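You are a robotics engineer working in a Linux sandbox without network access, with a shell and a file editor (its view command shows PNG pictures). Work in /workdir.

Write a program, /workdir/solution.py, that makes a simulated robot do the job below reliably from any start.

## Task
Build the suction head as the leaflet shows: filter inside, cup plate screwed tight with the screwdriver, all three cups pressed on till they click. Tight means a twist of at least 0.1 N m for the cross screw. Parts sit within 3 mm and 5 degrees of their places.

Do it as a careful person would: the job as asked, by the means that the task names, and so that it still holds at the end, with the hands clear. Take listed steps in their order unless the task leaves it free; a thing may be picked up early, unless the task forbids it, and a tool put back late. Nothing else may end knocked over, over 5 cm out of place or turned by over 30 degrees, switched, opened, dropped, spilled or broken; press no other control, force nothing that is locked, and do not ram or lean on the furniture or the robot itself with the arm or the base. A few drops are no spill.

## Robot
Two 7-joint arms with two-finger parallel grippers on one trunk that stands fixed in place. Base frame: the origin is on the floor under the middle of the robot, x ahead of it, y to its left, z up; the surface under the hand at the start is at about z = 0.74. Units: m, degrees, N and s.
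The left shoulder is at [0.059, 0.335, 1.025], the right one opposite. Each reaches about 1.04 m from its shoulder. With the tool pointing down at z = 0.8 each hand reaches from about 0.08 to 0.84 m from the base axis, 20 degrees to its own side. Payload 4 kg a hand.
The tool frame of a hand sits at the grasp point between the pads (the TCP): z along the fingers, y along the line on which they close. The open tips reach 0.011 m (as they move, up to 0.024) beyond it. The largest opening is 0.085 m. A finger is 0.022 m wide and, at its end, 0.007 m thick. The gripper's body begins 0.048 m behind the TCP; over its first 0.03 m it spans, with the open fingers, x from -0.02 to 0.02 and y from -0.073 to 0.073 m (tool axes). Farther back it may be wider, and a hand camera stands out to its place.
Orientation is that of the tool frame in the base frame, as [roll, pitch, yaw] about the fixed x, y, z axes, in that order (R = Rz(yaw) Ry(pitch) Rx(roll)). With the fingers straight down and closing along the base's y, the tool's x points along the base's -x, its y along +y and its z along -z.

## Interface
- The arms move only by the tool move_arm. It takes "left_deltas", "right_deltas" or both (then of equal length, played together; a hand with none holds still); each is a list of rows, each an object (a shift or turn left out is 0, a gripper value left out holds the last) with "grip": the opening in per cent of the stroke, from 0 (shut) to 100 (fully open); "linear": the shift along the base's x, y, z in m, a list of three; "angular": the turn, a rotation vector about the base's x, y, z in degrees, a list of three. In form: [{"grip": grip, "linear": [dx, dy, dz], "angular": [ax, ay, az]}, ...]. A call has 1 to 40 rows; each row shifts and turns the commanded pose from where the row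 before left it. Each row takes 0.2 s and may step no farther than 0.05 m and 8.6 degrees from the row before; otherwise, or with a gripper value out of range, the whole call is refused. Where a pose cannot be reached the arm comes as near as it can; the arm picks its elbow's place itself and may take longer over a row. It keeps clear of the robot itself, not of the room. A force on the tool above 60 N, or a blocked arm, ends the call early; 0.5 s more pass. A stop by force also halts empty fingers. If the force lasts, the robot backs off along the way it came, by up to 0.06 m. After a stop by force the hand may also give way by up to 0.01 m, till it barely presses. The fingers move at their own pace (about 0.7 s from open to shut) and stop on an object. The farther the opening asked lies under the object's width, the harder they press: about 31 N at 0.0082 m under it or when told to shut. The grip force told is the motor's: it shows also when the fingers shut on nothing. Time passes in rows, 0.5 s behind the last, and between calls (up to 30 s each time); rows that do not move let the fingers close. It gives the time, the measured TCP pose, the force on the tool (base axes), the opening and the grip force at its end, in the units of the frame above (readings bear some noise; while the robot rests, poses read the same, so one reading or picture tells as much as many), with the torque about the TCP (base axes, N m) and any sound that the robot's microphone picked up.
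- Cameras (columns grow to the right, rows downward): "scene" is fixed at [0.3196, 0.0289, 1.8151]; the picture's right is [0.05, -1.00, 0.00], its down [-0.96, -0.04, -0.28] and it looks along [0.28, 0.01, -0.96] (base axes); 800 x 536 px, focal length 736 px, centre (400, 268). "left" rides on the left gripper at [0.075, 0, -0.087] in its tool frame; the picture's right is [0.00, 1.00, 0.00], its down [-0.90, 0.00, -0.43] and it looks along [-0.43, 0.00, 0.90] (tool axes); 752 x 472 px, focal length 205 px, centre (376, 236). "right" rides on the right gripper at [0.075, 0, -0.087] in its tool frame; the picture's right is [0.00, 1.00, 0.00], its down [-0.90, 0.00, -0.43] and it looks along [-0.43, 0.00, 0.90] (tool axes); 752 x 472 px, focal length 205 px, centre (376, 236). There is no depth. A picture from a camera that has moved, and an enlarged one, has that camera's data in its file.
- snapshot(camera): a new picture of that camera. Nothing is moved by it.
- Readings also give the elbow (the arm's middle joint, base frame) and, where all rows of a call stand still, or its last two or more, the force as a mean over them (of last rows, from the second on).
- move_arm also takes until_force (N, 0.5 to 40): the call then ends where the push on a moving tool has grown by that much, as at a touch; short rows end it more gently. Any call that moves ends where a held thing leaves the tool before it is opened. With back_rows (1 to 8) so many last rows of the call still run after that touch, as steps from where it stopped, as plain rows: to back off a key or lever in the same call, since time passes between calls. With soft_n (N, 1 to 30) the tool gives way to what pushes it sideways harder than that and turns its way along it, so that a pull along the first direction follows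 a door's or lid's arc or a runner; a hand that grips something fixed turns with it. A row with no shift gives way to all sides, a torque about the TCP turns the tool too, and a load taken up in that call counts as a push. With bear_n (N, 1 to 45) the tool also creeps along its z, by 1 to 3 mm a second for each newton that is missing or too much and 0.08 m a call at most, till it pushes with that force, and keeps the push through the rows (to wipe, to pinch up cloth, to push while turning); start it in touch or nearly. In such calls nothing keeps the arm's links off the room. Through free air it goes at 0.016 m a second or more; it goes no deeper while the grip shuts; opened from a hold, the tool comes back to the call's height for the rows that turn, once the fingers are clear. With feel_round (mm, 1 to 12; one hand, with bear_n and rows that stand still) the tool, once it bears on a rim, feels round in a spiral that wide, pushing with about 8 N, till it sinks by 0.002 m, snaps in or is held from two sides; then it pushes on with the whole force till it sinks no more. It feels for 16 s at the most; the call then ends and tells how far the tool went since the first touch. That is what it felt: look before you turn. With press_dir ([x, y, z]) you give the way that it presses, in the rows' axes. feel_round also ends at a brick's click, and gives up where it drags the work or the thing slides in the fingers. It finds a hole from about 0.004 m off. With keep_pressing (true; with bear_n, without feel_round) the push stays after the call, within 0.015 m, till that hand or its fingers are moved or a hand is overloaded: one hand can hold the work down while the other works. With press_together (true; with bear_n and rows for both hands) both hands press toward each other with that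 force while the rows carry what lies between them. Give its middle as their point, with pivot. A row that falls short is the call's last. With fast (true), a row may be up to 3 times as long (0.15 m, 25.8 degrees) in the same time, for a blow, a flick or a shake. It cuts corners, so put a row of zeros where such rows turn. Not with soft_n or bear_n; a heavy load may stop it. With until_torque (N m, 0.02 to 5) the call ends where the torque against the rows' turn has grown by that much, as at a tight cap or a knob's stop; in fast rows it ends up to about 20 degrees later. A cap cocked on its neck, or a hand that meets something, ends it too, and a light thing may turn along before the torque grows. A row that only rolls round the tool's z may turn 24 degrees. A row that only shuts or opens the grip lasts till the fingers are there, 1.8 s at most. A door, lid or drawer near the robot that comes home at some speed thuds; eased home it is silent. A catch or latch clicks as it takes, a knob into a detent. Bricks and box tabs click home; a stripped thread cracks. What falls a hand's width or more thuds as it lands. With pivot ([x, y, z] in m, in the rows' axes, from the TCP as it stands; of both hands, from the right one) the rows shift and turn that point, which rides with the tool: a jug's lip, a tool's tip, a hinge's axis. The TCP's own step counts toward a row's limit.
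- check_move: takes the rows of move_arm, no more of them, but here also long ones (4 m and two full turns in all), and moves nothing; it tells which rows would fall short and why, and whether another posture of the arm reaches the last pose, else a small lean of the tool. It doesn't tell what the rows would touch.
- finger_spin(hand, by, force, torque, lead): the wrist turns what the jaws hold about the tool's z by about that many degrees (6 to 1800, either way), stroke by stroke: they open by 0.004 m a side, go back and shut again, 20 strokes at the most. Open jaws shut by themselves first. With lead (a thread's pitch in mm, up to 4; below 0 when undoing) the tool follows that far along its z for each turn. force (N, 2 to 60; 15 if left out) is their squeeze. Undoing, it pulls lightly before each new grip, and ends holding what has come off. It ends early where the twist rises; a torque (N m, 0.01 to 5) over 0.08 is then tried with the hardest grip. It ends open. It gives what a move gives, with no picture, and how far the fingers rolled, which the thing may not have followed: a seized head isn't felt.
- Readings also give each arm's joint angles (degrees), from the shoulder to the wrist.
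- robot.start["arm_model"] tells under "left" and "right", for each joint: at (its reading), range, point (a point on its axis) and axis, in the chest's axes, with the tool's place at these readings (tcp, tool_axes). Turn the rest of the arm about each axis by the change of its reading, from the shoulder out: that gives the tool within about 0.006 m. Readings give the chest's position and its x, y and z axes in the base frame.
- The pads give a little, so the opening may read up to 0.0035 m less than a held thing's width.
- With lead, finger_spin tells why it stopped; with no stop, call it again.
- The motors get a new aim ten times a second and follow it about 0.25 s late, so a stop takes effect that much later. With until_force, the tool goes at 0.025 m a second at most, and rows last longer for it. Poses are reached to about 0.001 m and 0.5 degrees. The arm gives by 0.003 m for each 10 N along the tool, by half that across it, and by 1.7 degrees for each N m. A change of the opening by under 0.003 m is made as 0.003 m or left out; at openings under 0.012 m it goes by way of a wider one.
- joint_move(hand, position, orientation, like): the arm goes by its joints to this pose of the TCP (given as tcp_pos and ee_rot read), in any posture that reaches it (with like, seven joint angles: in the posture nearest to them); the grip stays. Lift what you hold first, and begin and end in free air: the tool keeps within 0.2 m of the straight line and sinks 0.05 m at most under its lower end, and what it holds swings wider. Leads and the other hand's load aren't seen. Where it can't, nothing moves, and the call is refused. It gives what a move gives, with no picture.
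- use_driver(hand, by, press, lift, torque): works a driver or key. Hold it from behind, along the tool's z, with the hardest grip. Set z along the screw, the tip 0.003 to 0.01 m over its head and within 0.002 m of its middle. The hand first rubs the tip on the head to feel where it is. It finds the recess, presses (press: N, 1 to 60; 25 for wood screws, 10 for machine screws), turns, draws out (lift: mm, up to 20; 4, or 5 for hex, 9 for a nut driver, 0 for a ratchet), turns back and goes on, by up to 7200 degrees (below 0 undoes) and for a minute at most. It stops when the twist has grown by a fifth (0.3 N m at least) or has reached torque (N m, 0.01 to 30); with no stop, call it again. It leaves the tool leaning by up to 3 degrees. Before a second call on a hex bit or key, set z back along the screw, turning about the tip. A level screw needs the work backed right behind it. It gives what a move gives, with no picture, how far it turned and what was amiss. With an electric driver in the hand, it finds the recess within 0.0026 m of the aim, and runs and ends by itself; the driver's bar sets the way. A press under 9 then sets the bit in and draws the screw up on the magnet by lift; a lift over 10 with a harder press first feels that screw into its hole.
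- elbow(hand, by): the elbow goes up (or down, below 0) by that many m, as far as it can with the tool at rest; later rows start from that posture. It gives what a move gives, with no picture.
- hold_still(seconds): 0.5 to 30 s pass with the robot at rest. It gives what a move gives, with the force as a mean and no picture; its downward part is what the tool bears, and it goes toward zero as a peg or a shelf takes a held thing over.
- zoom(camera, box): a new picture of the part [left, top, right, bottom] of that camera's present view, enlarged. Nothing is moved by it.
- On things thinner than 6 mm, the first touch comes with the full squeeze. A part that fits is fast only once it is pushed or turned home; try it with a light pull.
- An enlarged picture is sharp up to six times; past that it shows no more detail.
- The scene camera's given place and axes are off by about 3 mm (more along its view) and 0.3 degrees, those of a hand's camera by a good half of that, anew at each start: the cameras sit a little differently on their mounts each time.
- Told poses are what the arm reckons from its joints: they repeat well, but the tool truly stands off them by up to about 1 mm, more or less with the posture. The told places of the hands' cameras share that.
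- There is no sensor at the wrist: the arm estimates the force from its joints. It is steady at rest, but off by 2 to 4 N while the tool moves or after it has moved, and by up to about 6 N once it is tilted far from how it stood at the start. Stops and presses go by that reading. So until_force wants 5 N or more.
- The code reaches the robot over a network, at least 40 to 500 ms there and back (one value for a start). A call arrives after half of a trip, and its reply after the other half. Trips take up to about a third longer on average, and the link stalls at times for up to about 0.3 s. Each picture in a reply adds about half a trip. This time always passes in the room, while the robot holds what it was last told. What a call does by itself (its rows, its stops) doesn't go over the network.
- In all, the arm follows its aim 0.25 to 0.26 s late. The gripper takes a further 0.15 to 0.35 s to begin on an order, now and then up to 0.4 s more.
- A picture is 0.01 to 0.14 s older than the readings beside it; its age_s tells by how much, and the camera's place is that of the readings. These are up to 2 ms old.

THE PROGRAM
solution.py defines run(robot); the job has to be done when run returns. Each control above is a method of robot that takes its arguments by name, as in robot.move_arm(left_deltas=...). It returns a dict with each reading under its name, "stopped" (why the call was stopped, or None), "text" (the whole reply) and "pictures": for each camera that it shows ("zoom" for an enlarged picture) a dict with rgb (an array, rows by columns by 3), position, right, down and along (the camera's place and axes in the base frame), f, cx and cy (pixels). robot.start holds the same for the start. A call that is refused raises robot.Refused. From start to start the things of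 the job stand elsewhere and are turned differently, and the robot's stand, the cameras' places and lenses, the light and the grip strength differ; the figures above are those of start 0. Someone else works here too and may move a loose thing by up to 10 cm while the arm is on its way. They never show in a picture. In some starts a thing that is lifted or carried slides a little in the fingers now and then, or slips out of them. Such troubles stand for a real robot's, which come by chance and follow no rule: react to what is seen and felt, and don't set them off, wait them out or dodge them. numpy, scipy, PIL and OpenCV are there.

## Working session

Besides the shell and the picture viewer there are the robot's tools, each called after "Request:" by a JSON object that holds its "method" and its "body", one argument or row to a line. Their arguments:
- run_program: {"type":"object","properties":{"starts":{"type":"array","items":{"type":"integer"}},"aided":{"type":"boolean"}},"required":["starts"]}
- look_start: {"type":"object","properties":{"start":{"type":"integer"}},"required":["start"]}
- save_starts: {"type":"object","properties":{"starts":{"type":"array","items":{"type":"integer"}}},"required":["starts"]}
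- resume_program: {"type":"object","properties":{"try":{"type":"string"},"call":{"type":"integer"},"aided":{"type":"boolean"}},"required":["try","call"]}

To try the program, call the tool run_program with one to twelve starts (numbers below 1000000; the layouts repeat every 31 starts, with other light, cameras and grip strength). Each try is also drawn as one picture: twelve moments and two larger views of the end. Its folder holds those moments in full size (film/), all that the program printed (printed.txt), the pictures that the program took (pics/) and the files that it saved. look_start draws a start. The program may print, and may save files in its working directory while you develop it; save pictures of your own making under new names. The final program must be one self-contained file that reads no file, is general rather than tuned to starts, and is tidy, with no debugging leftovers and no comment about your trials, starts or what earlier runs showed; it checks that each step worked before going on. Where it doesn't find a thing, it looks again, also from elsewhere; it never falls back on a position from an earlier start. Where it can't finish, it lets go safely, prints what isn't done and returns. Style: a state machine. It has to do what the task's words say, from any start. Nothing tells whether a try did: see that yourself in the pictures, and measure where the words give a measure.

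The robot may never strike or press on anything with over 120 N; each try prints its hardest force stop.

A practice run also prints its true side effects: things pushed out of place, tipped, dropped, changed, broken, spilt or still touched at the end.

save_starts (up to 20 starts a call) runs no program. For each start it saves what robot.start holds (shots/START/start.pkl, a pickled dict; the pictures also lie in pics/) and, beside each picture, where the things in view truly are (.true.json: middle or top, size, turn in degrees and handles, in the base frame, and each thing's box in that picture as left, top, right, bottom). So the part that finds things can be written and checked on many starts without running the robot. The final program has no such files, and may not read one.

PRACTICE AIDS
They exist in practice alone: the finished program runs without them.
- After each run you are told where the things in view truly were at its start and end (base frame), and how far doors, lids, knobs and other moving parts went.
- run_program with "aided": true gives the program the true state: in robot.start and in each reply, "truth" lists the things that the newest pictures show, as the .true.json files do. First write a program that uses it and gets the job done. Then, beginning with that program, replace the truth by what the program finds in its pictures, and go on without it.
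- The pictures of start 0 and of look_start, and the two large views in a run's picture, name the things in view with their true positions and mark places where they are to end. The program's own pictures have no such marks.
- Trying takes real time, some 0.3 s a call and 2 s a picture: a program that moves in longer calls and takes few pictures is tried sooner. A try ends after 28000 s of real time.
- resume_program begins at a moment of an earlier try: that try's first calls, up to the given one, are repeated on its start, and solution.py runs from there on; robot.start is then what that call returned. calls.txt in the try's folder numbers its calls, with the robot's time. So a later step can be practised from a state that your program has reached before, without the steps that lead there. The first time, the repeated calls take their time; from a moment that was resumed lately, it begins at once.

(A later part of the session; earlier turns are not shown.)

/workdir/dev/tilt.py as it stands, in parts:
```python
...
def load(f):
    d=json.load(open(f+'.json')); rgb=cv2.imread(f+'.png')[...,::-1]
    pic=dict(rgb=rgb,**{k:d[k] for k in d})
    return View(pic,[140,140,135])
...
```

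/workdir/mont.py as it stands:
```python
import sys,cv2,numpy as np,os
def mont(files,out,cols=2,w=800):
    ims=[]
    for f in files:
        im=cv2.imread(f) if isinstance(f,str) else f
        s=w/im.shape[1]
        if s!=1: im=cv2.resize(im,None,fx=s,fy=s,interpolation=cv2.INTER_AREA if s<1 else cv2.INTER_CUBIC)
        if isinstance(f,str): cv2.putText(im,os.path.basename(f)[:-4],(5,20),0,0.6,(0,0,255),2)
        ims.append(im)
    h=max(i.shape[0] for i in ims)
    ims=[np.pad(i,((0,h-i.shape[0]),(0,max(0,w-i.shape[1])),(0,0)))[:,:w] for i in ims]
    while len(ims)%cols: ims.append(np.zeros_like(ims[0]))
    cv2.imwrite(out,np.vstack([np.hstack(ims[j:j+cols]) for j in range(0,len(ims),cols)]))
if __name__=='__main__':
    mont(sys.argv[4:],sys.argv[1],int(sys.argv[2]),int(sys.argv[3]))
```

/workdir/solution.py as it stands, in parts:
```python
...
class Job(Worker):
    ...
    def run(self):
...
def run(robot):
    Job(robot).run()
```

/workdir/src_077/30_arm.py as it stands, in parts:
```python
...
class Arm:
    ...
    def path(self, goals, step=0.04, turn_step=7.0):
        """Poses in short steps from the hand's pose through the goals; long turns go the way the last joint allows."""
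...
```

Request:
{"method": "run_program", "body": {
  "starts": [310,312,314,316,318,320,322,324,326,328,330,332]
}}

```text
start 310: the program ran to its end; ended at 2368 s after 1088 calls; force stops 0; side effects: none; picture: runs/077_start310/film.png
truly, at the start (base frame, m): air filter middle [0.667, 0.181, 0.759], turned -29.0 degrees; cup plate middle [0.606, 0.457, 0.755], turned -56.0 degrees; cross screw middle [0.722, -0.047, 0.744], turned -29.0 degrees; cross screw middle [0.665, -0.007, 0.744], turned 11.0 degrees; suction cup middle [0.644, -0.278, 0.758], turned 32.0 degrees; suction cup middle [0.727, 0.158, 0.758], turned 92.0 degrees; suction cup middle [0.705, -0.194, 0.758], turned -172.0 degrees; cross screwdriver middle [0.551, -0.128, 0.755], turned -81.0 degrees; leaflet middle [0.891, 0.059, 0.873], turned -93.0 degrees
truly, at the end (base frame, m): air filter middle [0.6, 0.091, 0.81], turned -55.0 degrees; cup plate middle [0.585, 0.09, 0.83], turned -90.0 degrees; cross screw middle [0.6, 0.125, 0.818], turned 117.0 degrees; cross screw middle [0.6, 0.055, 0.818], turned 135.0 degrees; suction cup middle [0.542, 0.09, 0.846], turned -86.0 degrees; suction cup middle [0.629, 0.14, 0.846], turned -156.0 degrees; suction cup middle [0.629, 0.04, 0.846], turned 138.0 degrees
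stand_screw: the screw slipped out of the right hand
stand_screw: the screw slipped out of the left hand
stand_screw: the fingers did not close on the screw
return_driver: the screwdriver slipped out of the right hand
The suction head is built.

start 312: the program ran to its end; ended at 1824 s after 959 calls; force stops 0; side effects: none; picture: runs/077_start312/film.png
truly, at the start (base frame, m): air filter middle [0.743, 0.203, 0.759], turned -152.0 degrees; cup plate middle [0.496, 0.133, 0.755], turned 95.0 degrees; cross screw middle [0.69, 0.14, 0.744], turned -111.0 degrees; cross screw middle [0.647, -0.328, 0.744], turned -74.0 degrees; suction cup middle [0.753, 0.137, 0.758], turned -82.0 degrees; suction cup middle [0.477, -0.003, 0.758], turned -123.0 degrees; suction cup middle [0.707, -0.287, 0.758], turned -116.0 degrees; cross screwdriver middle [0.525, -0.177, 0.755], turned -66.0 degrees
truly, at the end (base frame, m): air filter middle [0.6, 0.04, 0.81], turned -55.0 degrees; cup plate middle [0.585, 0.039, 0.83], turned -89.0 degrees; cross screw middle [0.6, 0.075, 0.818], turned 67.0 degrees; cross screw middle [0.6, 0.005, 0.818], turned -94.0 degrees; suction cup middle [0.628, 0.091, 0.846], turned -18.0 degrees; suction cup middle [0.542, 0.039, 0.846], turned 172.0 degrees; suction cup middle [0.63, -0.01, 0.846], turned 138.0 degrees
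press_cup: the cup sits askew in the fingers
The suction head is built.

start 314: the program ran to its end; ended at 2034 s after 1140 calls; force stops 0; side effects: none; picture: runs/077_start314/film.png
truly, at the start (base frame, m): air filter middle [0.452, 0.198, 0.759], turned -141.0 degrees; cup plate middle [0.706, 0.239, 0.755], turned 77.0 degrees; cross screw middle [0.755, 0.006, 0.744], turned 65.0 degrees; cross screw middle [0.753, 0.073, 0.744], turned -84.0 degrees; suction cup middle [0.677, 0.015, 0.758], turned -9.0 degrees; suction cup middle [0.508, 0.056, 0.758], turned -75.0 degrees; suction cup middle [0.733, -0.258, 0.758], turned -21.0 degrees; cross screwdriver middle [0.466, -0.12, 0.755], turned -123.0 degrees
truly, at the end (base frame, m): air filter middle [0.651, 0.091, 0.81], turned -52.0 degrees; cup plate middle [0.635, 0.091, 0.83], turned -91.0 degrees; cross screw middle [0.65, 0.055, 0.818], turned 97.0 degrees; cross screw middle [0.65, 0.125, 0.818], turned 80.0 degrees; suction cup middle [0.592, 0.091, 0.846], turned 125.0 degrees; suction cup middle [0.68, 0.14, 0.846], turned 44.0 degrees; suction cup middle [0.679, 0.04, 0.846], turned -49.0 degrees
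clear_round_housing: the screw slipped out of the right hand
take_driver: the screwdriver slipped out of the right hand
The suction head is built.

start 316: the program ran to its end; ended at 1686 s after 907 calls; force stops 0; side effects: none; picture: runs/077_start316/film.png
truly, at the start (base frame, m): air filter middle [0.584, 0.269, 0.759], turned 113.0 degrees; cup plate middle [0.576, 0.437, 0.755], turned -150.0 degrees; cross screw middle [0.73, -0.072, 0.744], turned -46.0 degrees; cross screw middle [0.755, 0.054, 0.744], turned 133.0 degrees; suction cup middle [0.636, -0.246, 0.758], turned 116.0 degrees; suction cup middle [0.652, 0.25, 0.758], turned -58.0 degrees; suction cup middle [0.594, 0.013, 0.758], turned 21.0 degrees; cross screwdriver middle [0.487, -0.062, 0.755], turned -59.0 degrees
truly, at the end (base frame, m): air filter middle [0.6, 0.14, 0.81], turned -145.0 degrees; cup plate middle [0.585, 0.14, 0.83], turned -90.0 degrees; cross screw middle [0.6, 0.175, 0.818], turned 104.0 degrees; cross screw middle [0.6, 0.105, 0.818], turned -103.0 degrees; suction cup middle [0.542, 0.14, 0.846], turned -175.0 degrees; suction cup middle [0.629, 0.09, 0.846], turned -111.0 degrees; suction cup middle [0.629, 0.19, 0.846], turned -34.0 degrees
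press_cup: the cup is not where it was
The suction head is built.

start 318: the program ran to its end; ended at 1911 s after 984 calls; force stops 0; side effects: none; picture: runs/077_start318/film.png
truly, at the start (base frame, m): air filter middle [0.507, -0.084, 0.759], turned 53.0 degrees; cup plate middle [0.508, 0.306, 0.755], turned -106.0 degrees; cross screw middle [0.728, -0.012, 0.744], turned 26.0 degrees; cross screw middle [0.508, -0.143, 0.744], turned -119.0 degrees; suction cup middle [0.445, 0.004, 0.758], turned -7.0 degrees; suction cup middle [0.757, 0.044, 0.758], turned 89.0 degrees; suction cup middle [0.744, -0.296, 0.758], turned -63.0 degrees; cross screwdriver middle [0.459, -0.272, 0.755], turned -96.0 degrees
truly, at the end (base frame, m): air filter middle [0.6, -0.01, 0.81], turned 145.0 degrees; cup plate middle [0.585, -0.01, 0.83], turned -90.0 degrees; cross screw middle [0.6, 0.025, 0.818], turned 80.0 degrees; cross screw middle [0.6, -0.045, 0.818], turned -125.0 degrees; suction cup middle [0.542, -0.009, 0.846], turned -108.0 degrees; suction cup middle [0.629, 0.04, 0.846], turned 22.0 degrees; suction cup middle [0.628, -0.06, 0.846], turned -133.0 degrees; cross screwdriver middle [0.459, -0.274, 0.755], turned -96.0 degrees
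seat_plate: the plate slipped out of the left hand
The suction head is built.

start 320: the program ran to its end; ended at 2250 s after 1168 calls; force stops 0; side effects: none; picture: runs/077_start320/film.png
truly, at the start (base frame, m): air filter middle [0.653, 0.126, 0.759], turned -38.0 degrees; cup plate middle [0.578, 0.273, 0.755], turned 20.0 degrees; cross screw middle [0.771, -0.168, 0.744], turned 13.0 degrees; cross screw middle [0.786, -0.237, 0.744], turned -36.0 degrees; suction cup middle [0.603, -0.037, 0.758], turned -30.0 degrees; suction cup middle [0.651, -0.312, 0.758], turned 115.0 degrees; suction cup middle [0.709, -0.073, 0.758], turned 133.0 degrees; cross screwdriver middle [0.467, -0.088, 0.755], turned -110.0 degrees
truly, at the end (base frame, m): air filter middle [0.65, 0.04, 0.81], turned 53.0 degrees; cup plate middle [0.635, 0.04, 0.83], turned -90.0 degrees; cross screw middle [0.65, 0.005, 0.818], turned -74.0 degrees; cross screw middle [0.65, 0.075, 0.818], turned 141.0 degrees; suction cup middle [0.592, 0.04, 0.846], turned 128.0 degrees; suction cup middle [0.679, -0.01, 0.846], turned 10.0 degrees; suction cup middle [0.679, 0.091, 0.846], turned 34.0 degrees
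seat_plate: the plate slipped out of the left hand
stand_screw: the screw slipped out of the right hand
take_driver: the screwdriver slipped out of the right hand
The suction head is built.

start 322: the program ran to its end; ended at 1968 s after 917 calls; force stops 0; side effects: none; picture: runs/077_start322/film.png
truly, at the start (base frame, m): air filter middle [0.657, 0.205, 0.759], turned -154.0 degrees; cup plate middle [0.675, 0.402, 0.755], turned -58.0 degrees; cross screw middle [0.629, -0.285, 0.744], turned -104.0 degrees; cross screw middle [0.654, -0.019, 0.744], turned -27.0 degrees; suction cup middle [0.749, -0.006, 0.758], turned -155.0 degrees; suction cup middle [0.701, 0.072, 0.758], turned 134.0 degrees; suction cup middle [0.567, -0.171, 0.758], turned 101.0 degrees; cross screwdriver middle [0.402, -0.06, 0.755], turned -57.0 degrees
truly, at the end (base frame, m): air filter middle [0.6, 0.09, 0.81], turned -159.0 degrees; cup plate middle [0.585, 0.09, 0.83], turned -90.0 degrees; cross screw middle [0.6, 0.125, 0.818], turned 116.0 degrees; suction cup middle [0.629, 0.04, 0.846], turned 94.0 degrees; suction cup middle [0.629, 0.141, 0.846], turned 144.0 degrees; suction cup middle [0.542, 0.09, 0.846], turned -11.0 degrees
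The suction head is built.

start 324: the program ran to its end; ended at 1639 s after 842 calls; force stops 0; side effects: none; picture: runs/077_start324/film.png
truly, at the start (base frame, m): air filter middle [0.71, 0.251, 0.759], turned 130.0 degrees; cup plate middle [0.519, 0.444, 0.755], turned 173.0 degrees; cross screw middle [0.557, 0.03, 0.744], turned -74.0 degrees; cross screw middle [0.511, 0.251, 0.744], turned -146.0 degrees; suction cup middle [0.691, 0.053, 0.758], turned 111.0 degrees; suction cup middle [0.591, -0.17, 0.758], turned 48.0 degrees; suction cup middle [0.47, 0.075, 0.758], turned -115.0 degrees; cross screwdriver middle [0.436, -0.105, 0.755], turned -82.0 degrees; leaflet middle [0.867, 0.199, 0.873], turned -88.0 degrees
truly, at the end (base frame, m): air filter middle [0.6, 0.14, 0.81], turned -141.0 degrees; cup plate middle [0.585, 0.14, 0.83], turned -90.0 degrees; cross screw middle [0.6, 0.105, 0.818], turned -131.0 degrees; cross screw middle [0.6, 0.175, 0.818], turned 121.0 degrees; suction cup middle [0.628, 0.19, 0.846], turned 168.0 degrees; suction cup middle [0.542, 0.14, 0.846], turned -42.0 degrees; suction cup middle [0.629, 0.09, 0.846], turned -36.0 degrees
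seat_plate: the plate is not where it was
The suction head is built.

start 326: the program ran to its end; ended at 2194 s after 1049 calls; force stops 0; side effects: none; picture: runs/077_start326/film.png
truly, at the start (base frame, m): air filter middle [0.601, 0.235, 0.759], turned 120.0 degrees; cup plate middle [0.529, 0.364, 0.755], turned -164.0 degrees; cross screw middle [0.714, -0.273, 0.744], turned -9.0 degrees; cross screw middle [0.431, 0.12, 0.744], turned 174.0 degrees; suction cup middle [0.534, 0.219, 0.758], turned 59.0 degrees; suction cup middle [0.744, -0.136, 0.758], turned 115.0 degrees; suction cup middle [0.614, -0.001, 0.758], turned -170.0 degrees; cross screwdriver middle [0.568, -0.188, 0.755], turned -55.0 degrees
truly, at the end (base frame, m): air filter middle [0.6, 0.09, 0.81], turned -113.0 degrees; cup plate middle [0.585, 0.09, 0.83], turned -90.0 degrees; cross screw middle [0.6, 0.055, 0.818], turned -128.0 degrees; cross screw middle [0.6, 0.125, 0.818], turned 138.0 degrees; suction cup middle [0.628, 0.14, 0.846], turned -79.0 degrees; suction cup middle [0.629, 0.04, 0.846], turned 3.0 degrees; suction cup middle [0.542, 0.089, 0.846], turned 162.0 degrees
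stand_screw: the screw slipped out of the right hand
take_driver: the screwdriver slipped out of the right hand
recover: the right hand was stopped: stopped in row 1 (right hand): the held thing left the tool; the commanded pose is now the measured one
The suction head is built.

start 328: the program ran to its end; ended at 2121 s after 1151 calls; force stops 0; side effects: none; picture: runs/077_start328/film.png
truly, at the start (base frame, m): air filter middle [0.703, -0.002, 0.759], turned -68.0 degrees; cup plate middle [0.56, 0.329, 0.755], turned 105.0 degrees; cross screw middle [0.463, -0.205, 0.744], turned -132.0 degrees; cross screw middle [0.798, -0.185, 0.744], turned -44.0 degrees; suction cup middle [0.73, 0.163, 0.758], turned 129.0 degrees; suction cup middle [0.724, -0.094, 0.758], turned 65.0 degrees; suction cup middle [0.597, -0.11, 0.77], turned 50.0 degrees; cross screwdriver middle [0.396, -0.034, 0.755], turned -73.0 degrees
truly, at the end (base frame, m): cup plate middle [0.585, 0.091, 0.83], turned -91.0 degrees; cross screw middle [0.6, 0.055, 0.818], turned 50.0 degrees; cross screw middle [0.6, 0.125, 0.818], turned -114.0 degrees; suction cup middle [0.629, 0.141, 0.846], turned -137.0 degrees; suction cup middle [0.542, 0.091, 0.846], turned -69.0 degrees; suction cup middle [0.628, 0.04, 0.846], turned -162.0 degrees
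stand_screw: the screw slipped out of the left hand
stand_screw: the screw slipped out of the right hand
stand_screw: the screw slipped out of the right hand
stand_screw: the screw slipped out of the right hand
The suction head is built.

start 330: the program ran to its end; ended at 2004 s after 979 calls; force stops 0; side effects: none; picture: runs/077_start330/film.png
truly, at the start (base frame, m): air filter middle [0.737, 0.277, 0.759], turned -175.0 degrees; cup plate middle [0.71, 0.393, 0.755], turned -93.0 degrees; cross screw middle [0.736, 0.053, 0.744], turned 104.0 degrees; cross screw middle [0.768, 0.132, 0.744], turned 97.0 degrees; suction cup middle [0.684, -0.046, 0.77], turned -178.0 degrees; suction cup middle [0.777, -0.184, 0.758], turned 172.0 degrees; suction cup middle [0.555, 0.018, 0.758], turned -109.0 degrees; cross screwdriver middle [0.505, -0.16, 0.755], turned -90.0 degrees
truly, at the end (base frame, m): air filter middle [0.65, 0.091, 0.81], turned -83.0 degrees; cup plate middle [0.635, 0.091, 0.83], turned -91.0 degrees; cross screw middle [0.65, 0.055, 0.818], turned -123.0 degrees; cross screw middle [0.65, 0.125, 0.818], turned 118.0 degrees; suction cup middle [0.679, 0.04, 0.846], turned 39.0 degrees; suction cup middle [0.592, 0.091, 0.846], turned 96.0 degrees; suction cup middle [0.68, 0.14, 0.846], turned -9.0 degrees
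press_cup: the cup is not where it was
The suction head is built.

start 332: the program ran to its end; ended at 1906 s after 935 calls; force stops 0; side effects: none; picture: runs/077_start332/film.png
truly, at the start (base frame, m): air filter middle [0.352, 0.1, 0.759], turned 136.0 degrees; cup plate middle [0.64, 0.259, 0.755], turned -171.0 degrees; cross screw middle [0.727, 0.006, 0.744], turned 98.0 degrees; cross screw middle [0.661, 0.126, 0.744], turned -88.0 degrees; suction cup middle [0.597, 0.112, 0.758], turned 156.0 degrees; suction cup middle [0.516, 0.024, 0.758], turned 109.0 degrees; suction cup middle [0.703, -0.062, 0.758], turned 49.0 degrees; cross screwdriver middle [0.465, -0.274, 0.755], turned -55.0 degrees
truly, at the end (base frame, m): cup plate middle [0.585, -0.009, 0.83], turned -90.0 degrees; cross screw middle [0.6, -0.045, 0.818], turned -101.0 degrees; cross screw middle [0.6, 0.025, 0.818], turned 120.0 degrees; suction cup middle [0.629, 0.041, 0.846], turned -118.0 degrees; suction cup middle [0.542, -0.009, 0.846], turned -62.0 degrees; suction cup middle [0.629, -0.06, 0.846], turned -126.0 degrees; cross screwdriver middle [0.466, -0.273, 0.755], turned -55.0 degrees
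tighten: the left hand was stopped: it fell short
The suction head is built.
```

```bash
cd /workdir && python3 - <<'P'
import glob,cv2,sys,numpy as np
sys.path.insert(0,'/workdir')
from mont import mont
ims=[]
for r in sorted(glob.glob('runs/077_start*')):
    fs=sorted(glob.glob(r+'/film/*.png'))
    a,b=cv2.imread(fs[0]),cv2.imread(fs[-1])
    im=np.hstack([a,b]); cv2.putText(im,r[-3:],(10,50),0,1.8,(0,255,0),4); ims.append(im)
mont(ims,'v/a.png',2,900)
P
```

```text
(no output)
```

View /workdir/v/a.png

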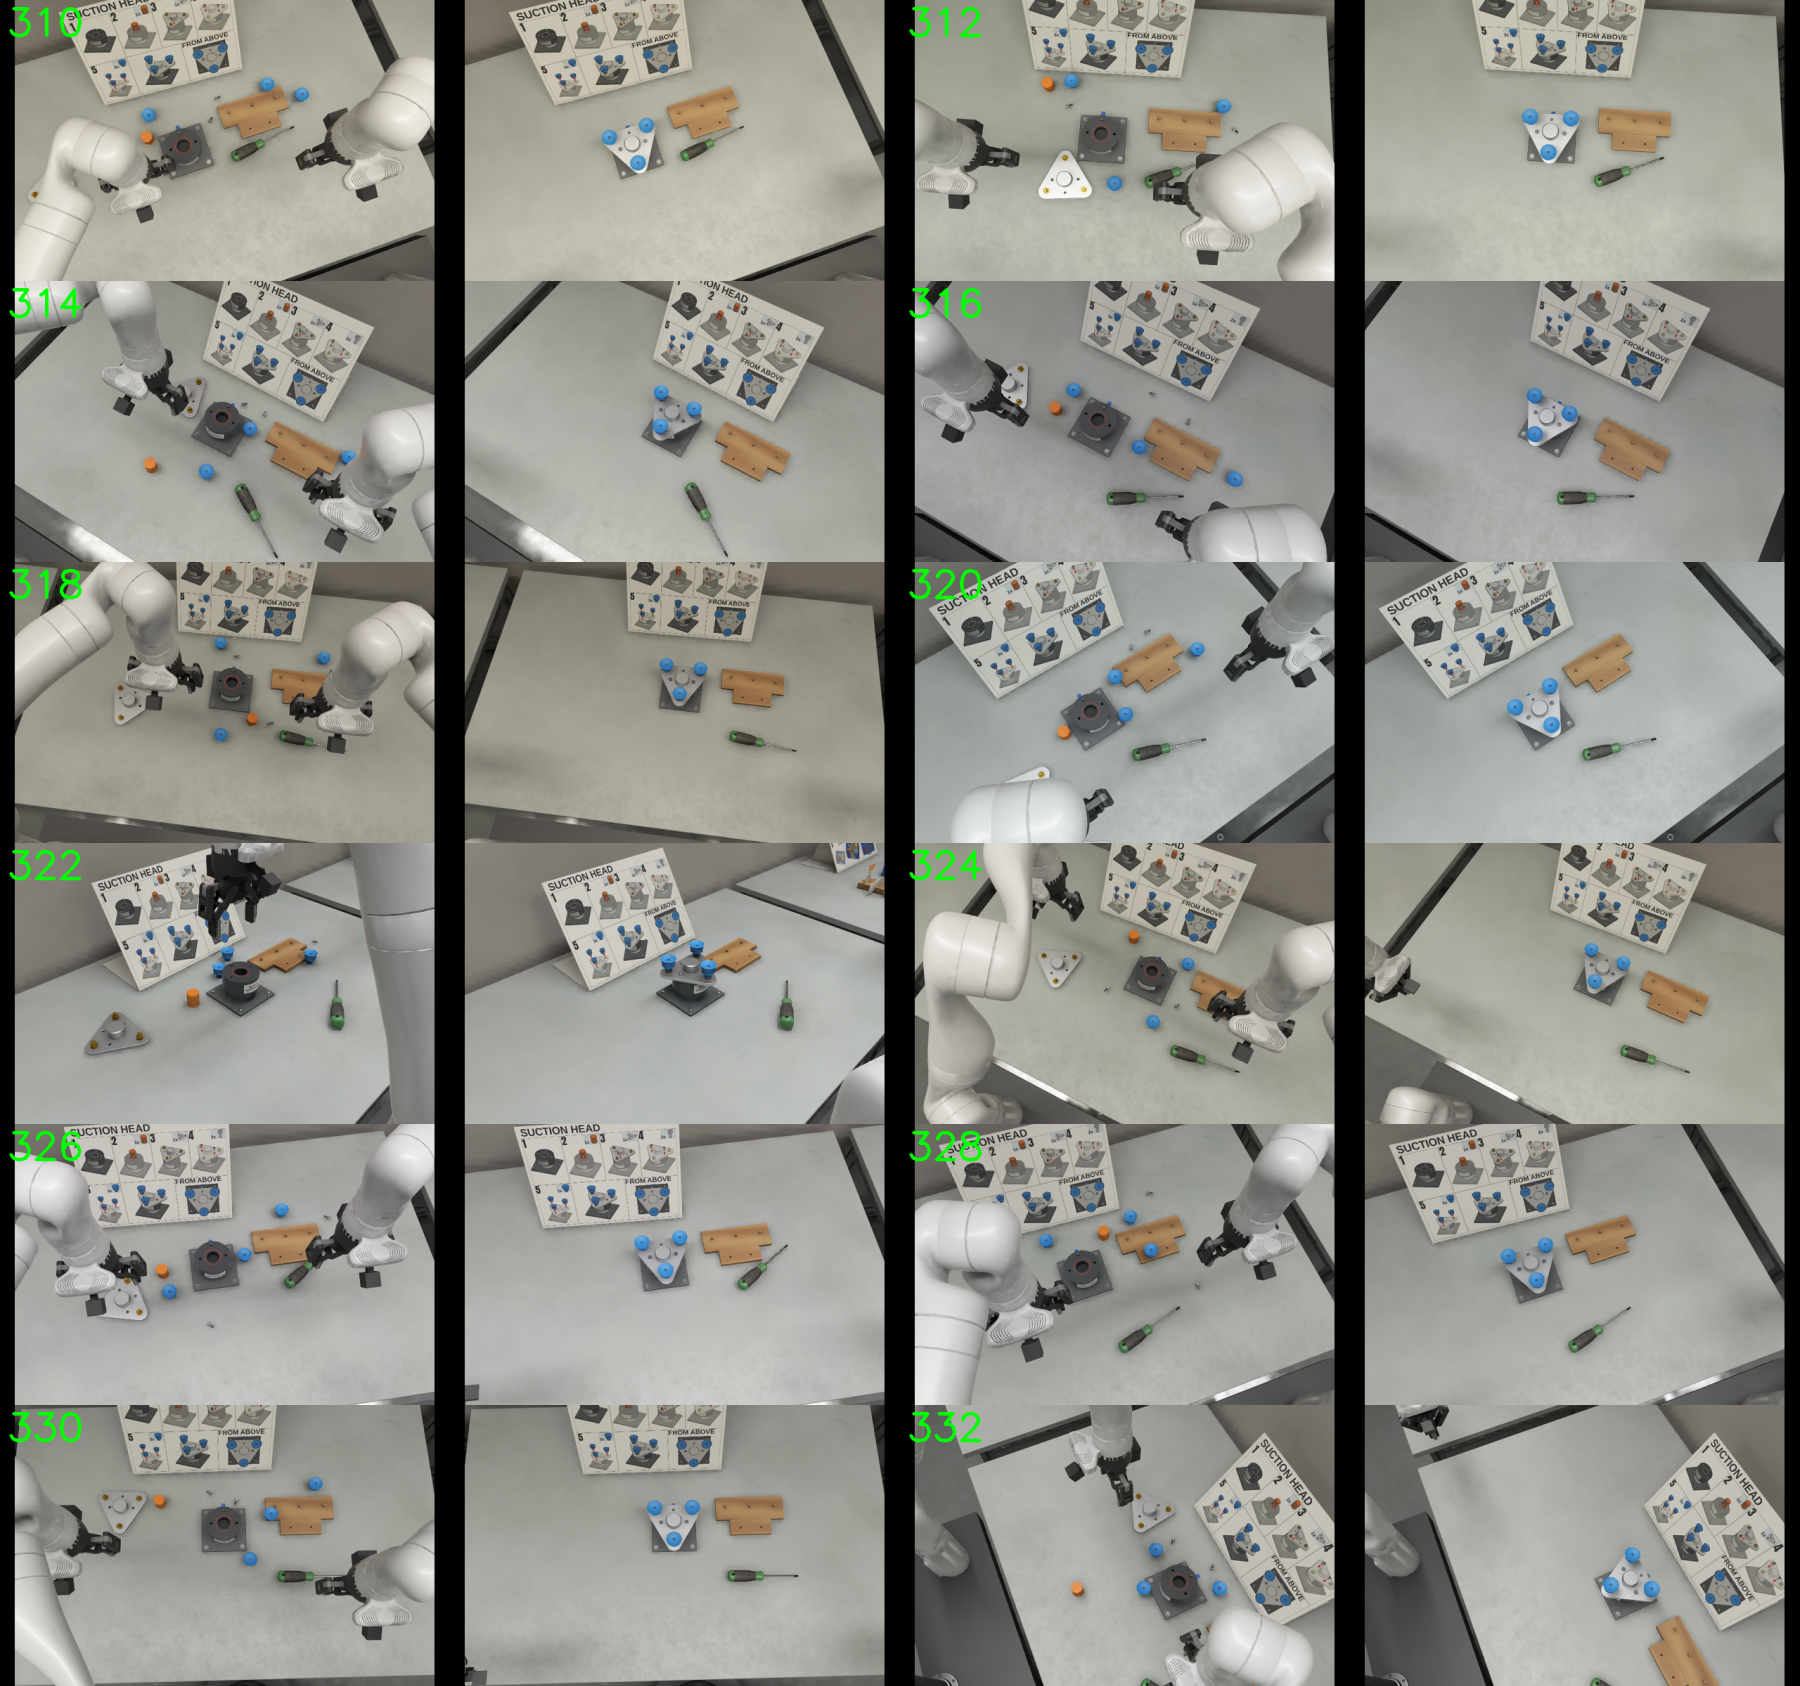

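```bash
cd /workdir && python3 - <<'P'
import glob,cv2,sys,json,numpy as np
sys.path.insert(0,'/workdir')
from mont import mont
def crops(run,p,half,ms):
    out=[]
    for f in sorted(glob.glob(f'runs/{run}/pics/*.json'),key=lambda f:int(f.split('/')[-1].split('_')[0])):
        j=json.load(open(f)); A=np.array([j['right'],j['down'],j['along']]); d=A@(np.array(p)-j['position'])
        if d[2]<0.02: continue
        uv=np.array([j['cx'],j['cy']])+j['f']*d[:2]/d[2]; sc=j['f']/d[2]
        if sc<ms or not (80<uv[0]<680 and 50<uv[1]<420): continue
        im=cv2.imread(f[:-4]+'png'); h=half*sc; s=400/(2*h)
        im=cv2.warpAffine(im,np.array([[s,0,-(uv[0]-h)*s],[0,s,-(uv[1]-h)*s]]),(400,400),flags=cv2.INTER_CUBIC)
        cv2.putText(im,run[-3:]+' '+f.split('/')[-1][:-5],(5,22),0,0.7,(0,255,0),2); out.append(im)
    return out
ims=crops('077_start328',(0.6,0.09,0.82),0.06,1500)[3:8]+crops('077_start332',(0.6,-0.01,0.82),0.06,1500)[3:8]+crops('077_start322',(0.6,0.055,0.825),0.045,1500)[-5:]
mont(ims,'v/a.png',5,330)
P
grep -n -i -E "start [0-9]|trial|debug|truth|open\(|pickle" solution.py | head; head -32 solution.py; cmp solution.py runs/077_start310/solution.py && echo same
```

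```text
"""Builds the suction head: filter, cup plate, two screws and three cups.

The job is a state machine (class Job). Each state finds what it needs in new
pictures, acts, checks the outcome and names the next state. Poses are 4 x 4
matrices in the base frame; lengths are in m, angles in degrees.
"""
import functools
import itertools
from collections import Counter
from contextlib import suppress
from dataclasses import dataclass, field, replace

import cv2
import numpy as np
from scipy.spatial.transform import Rotation

X, Y, Z = np.eye(3)
TABLE = 0.74


class Setback(Exception):
    """A step did not work; its state may be tried again."""


# --------------------------------------------------------------------- geometry

def unit(v):
    v = np.asarray(v, float)
    return v / np.linalg.norm(v, axis=-1, keepdims=True)


def turn(axis, degrees):
same
```

View /workdir/v/a.png

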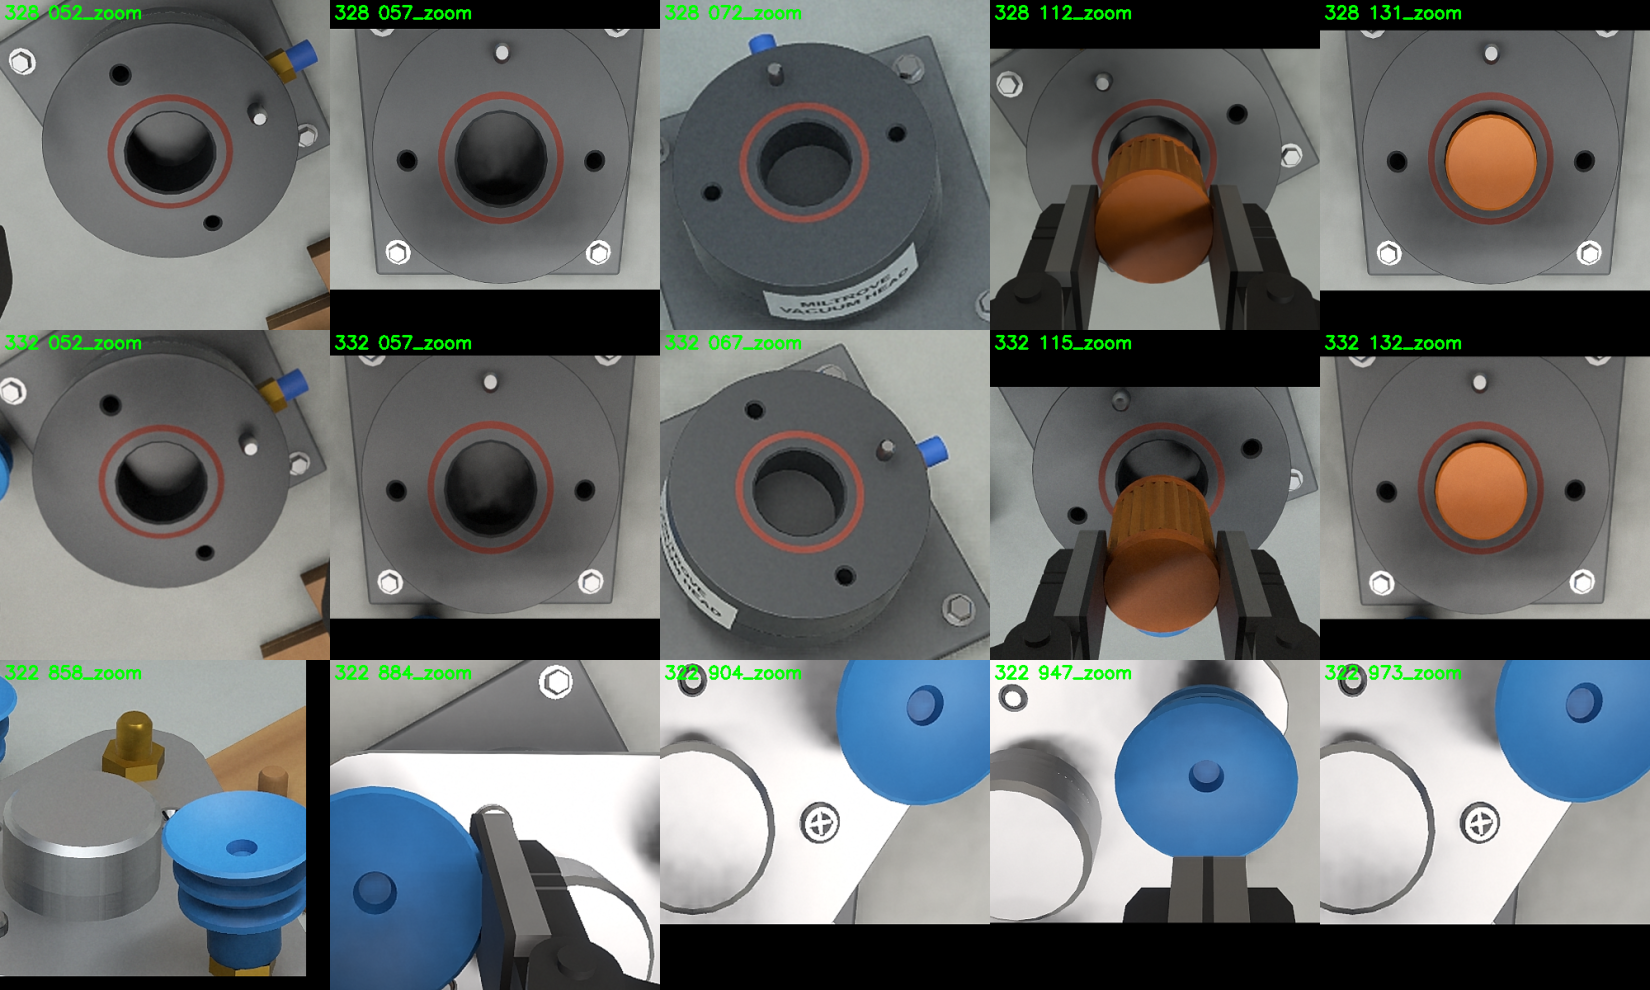

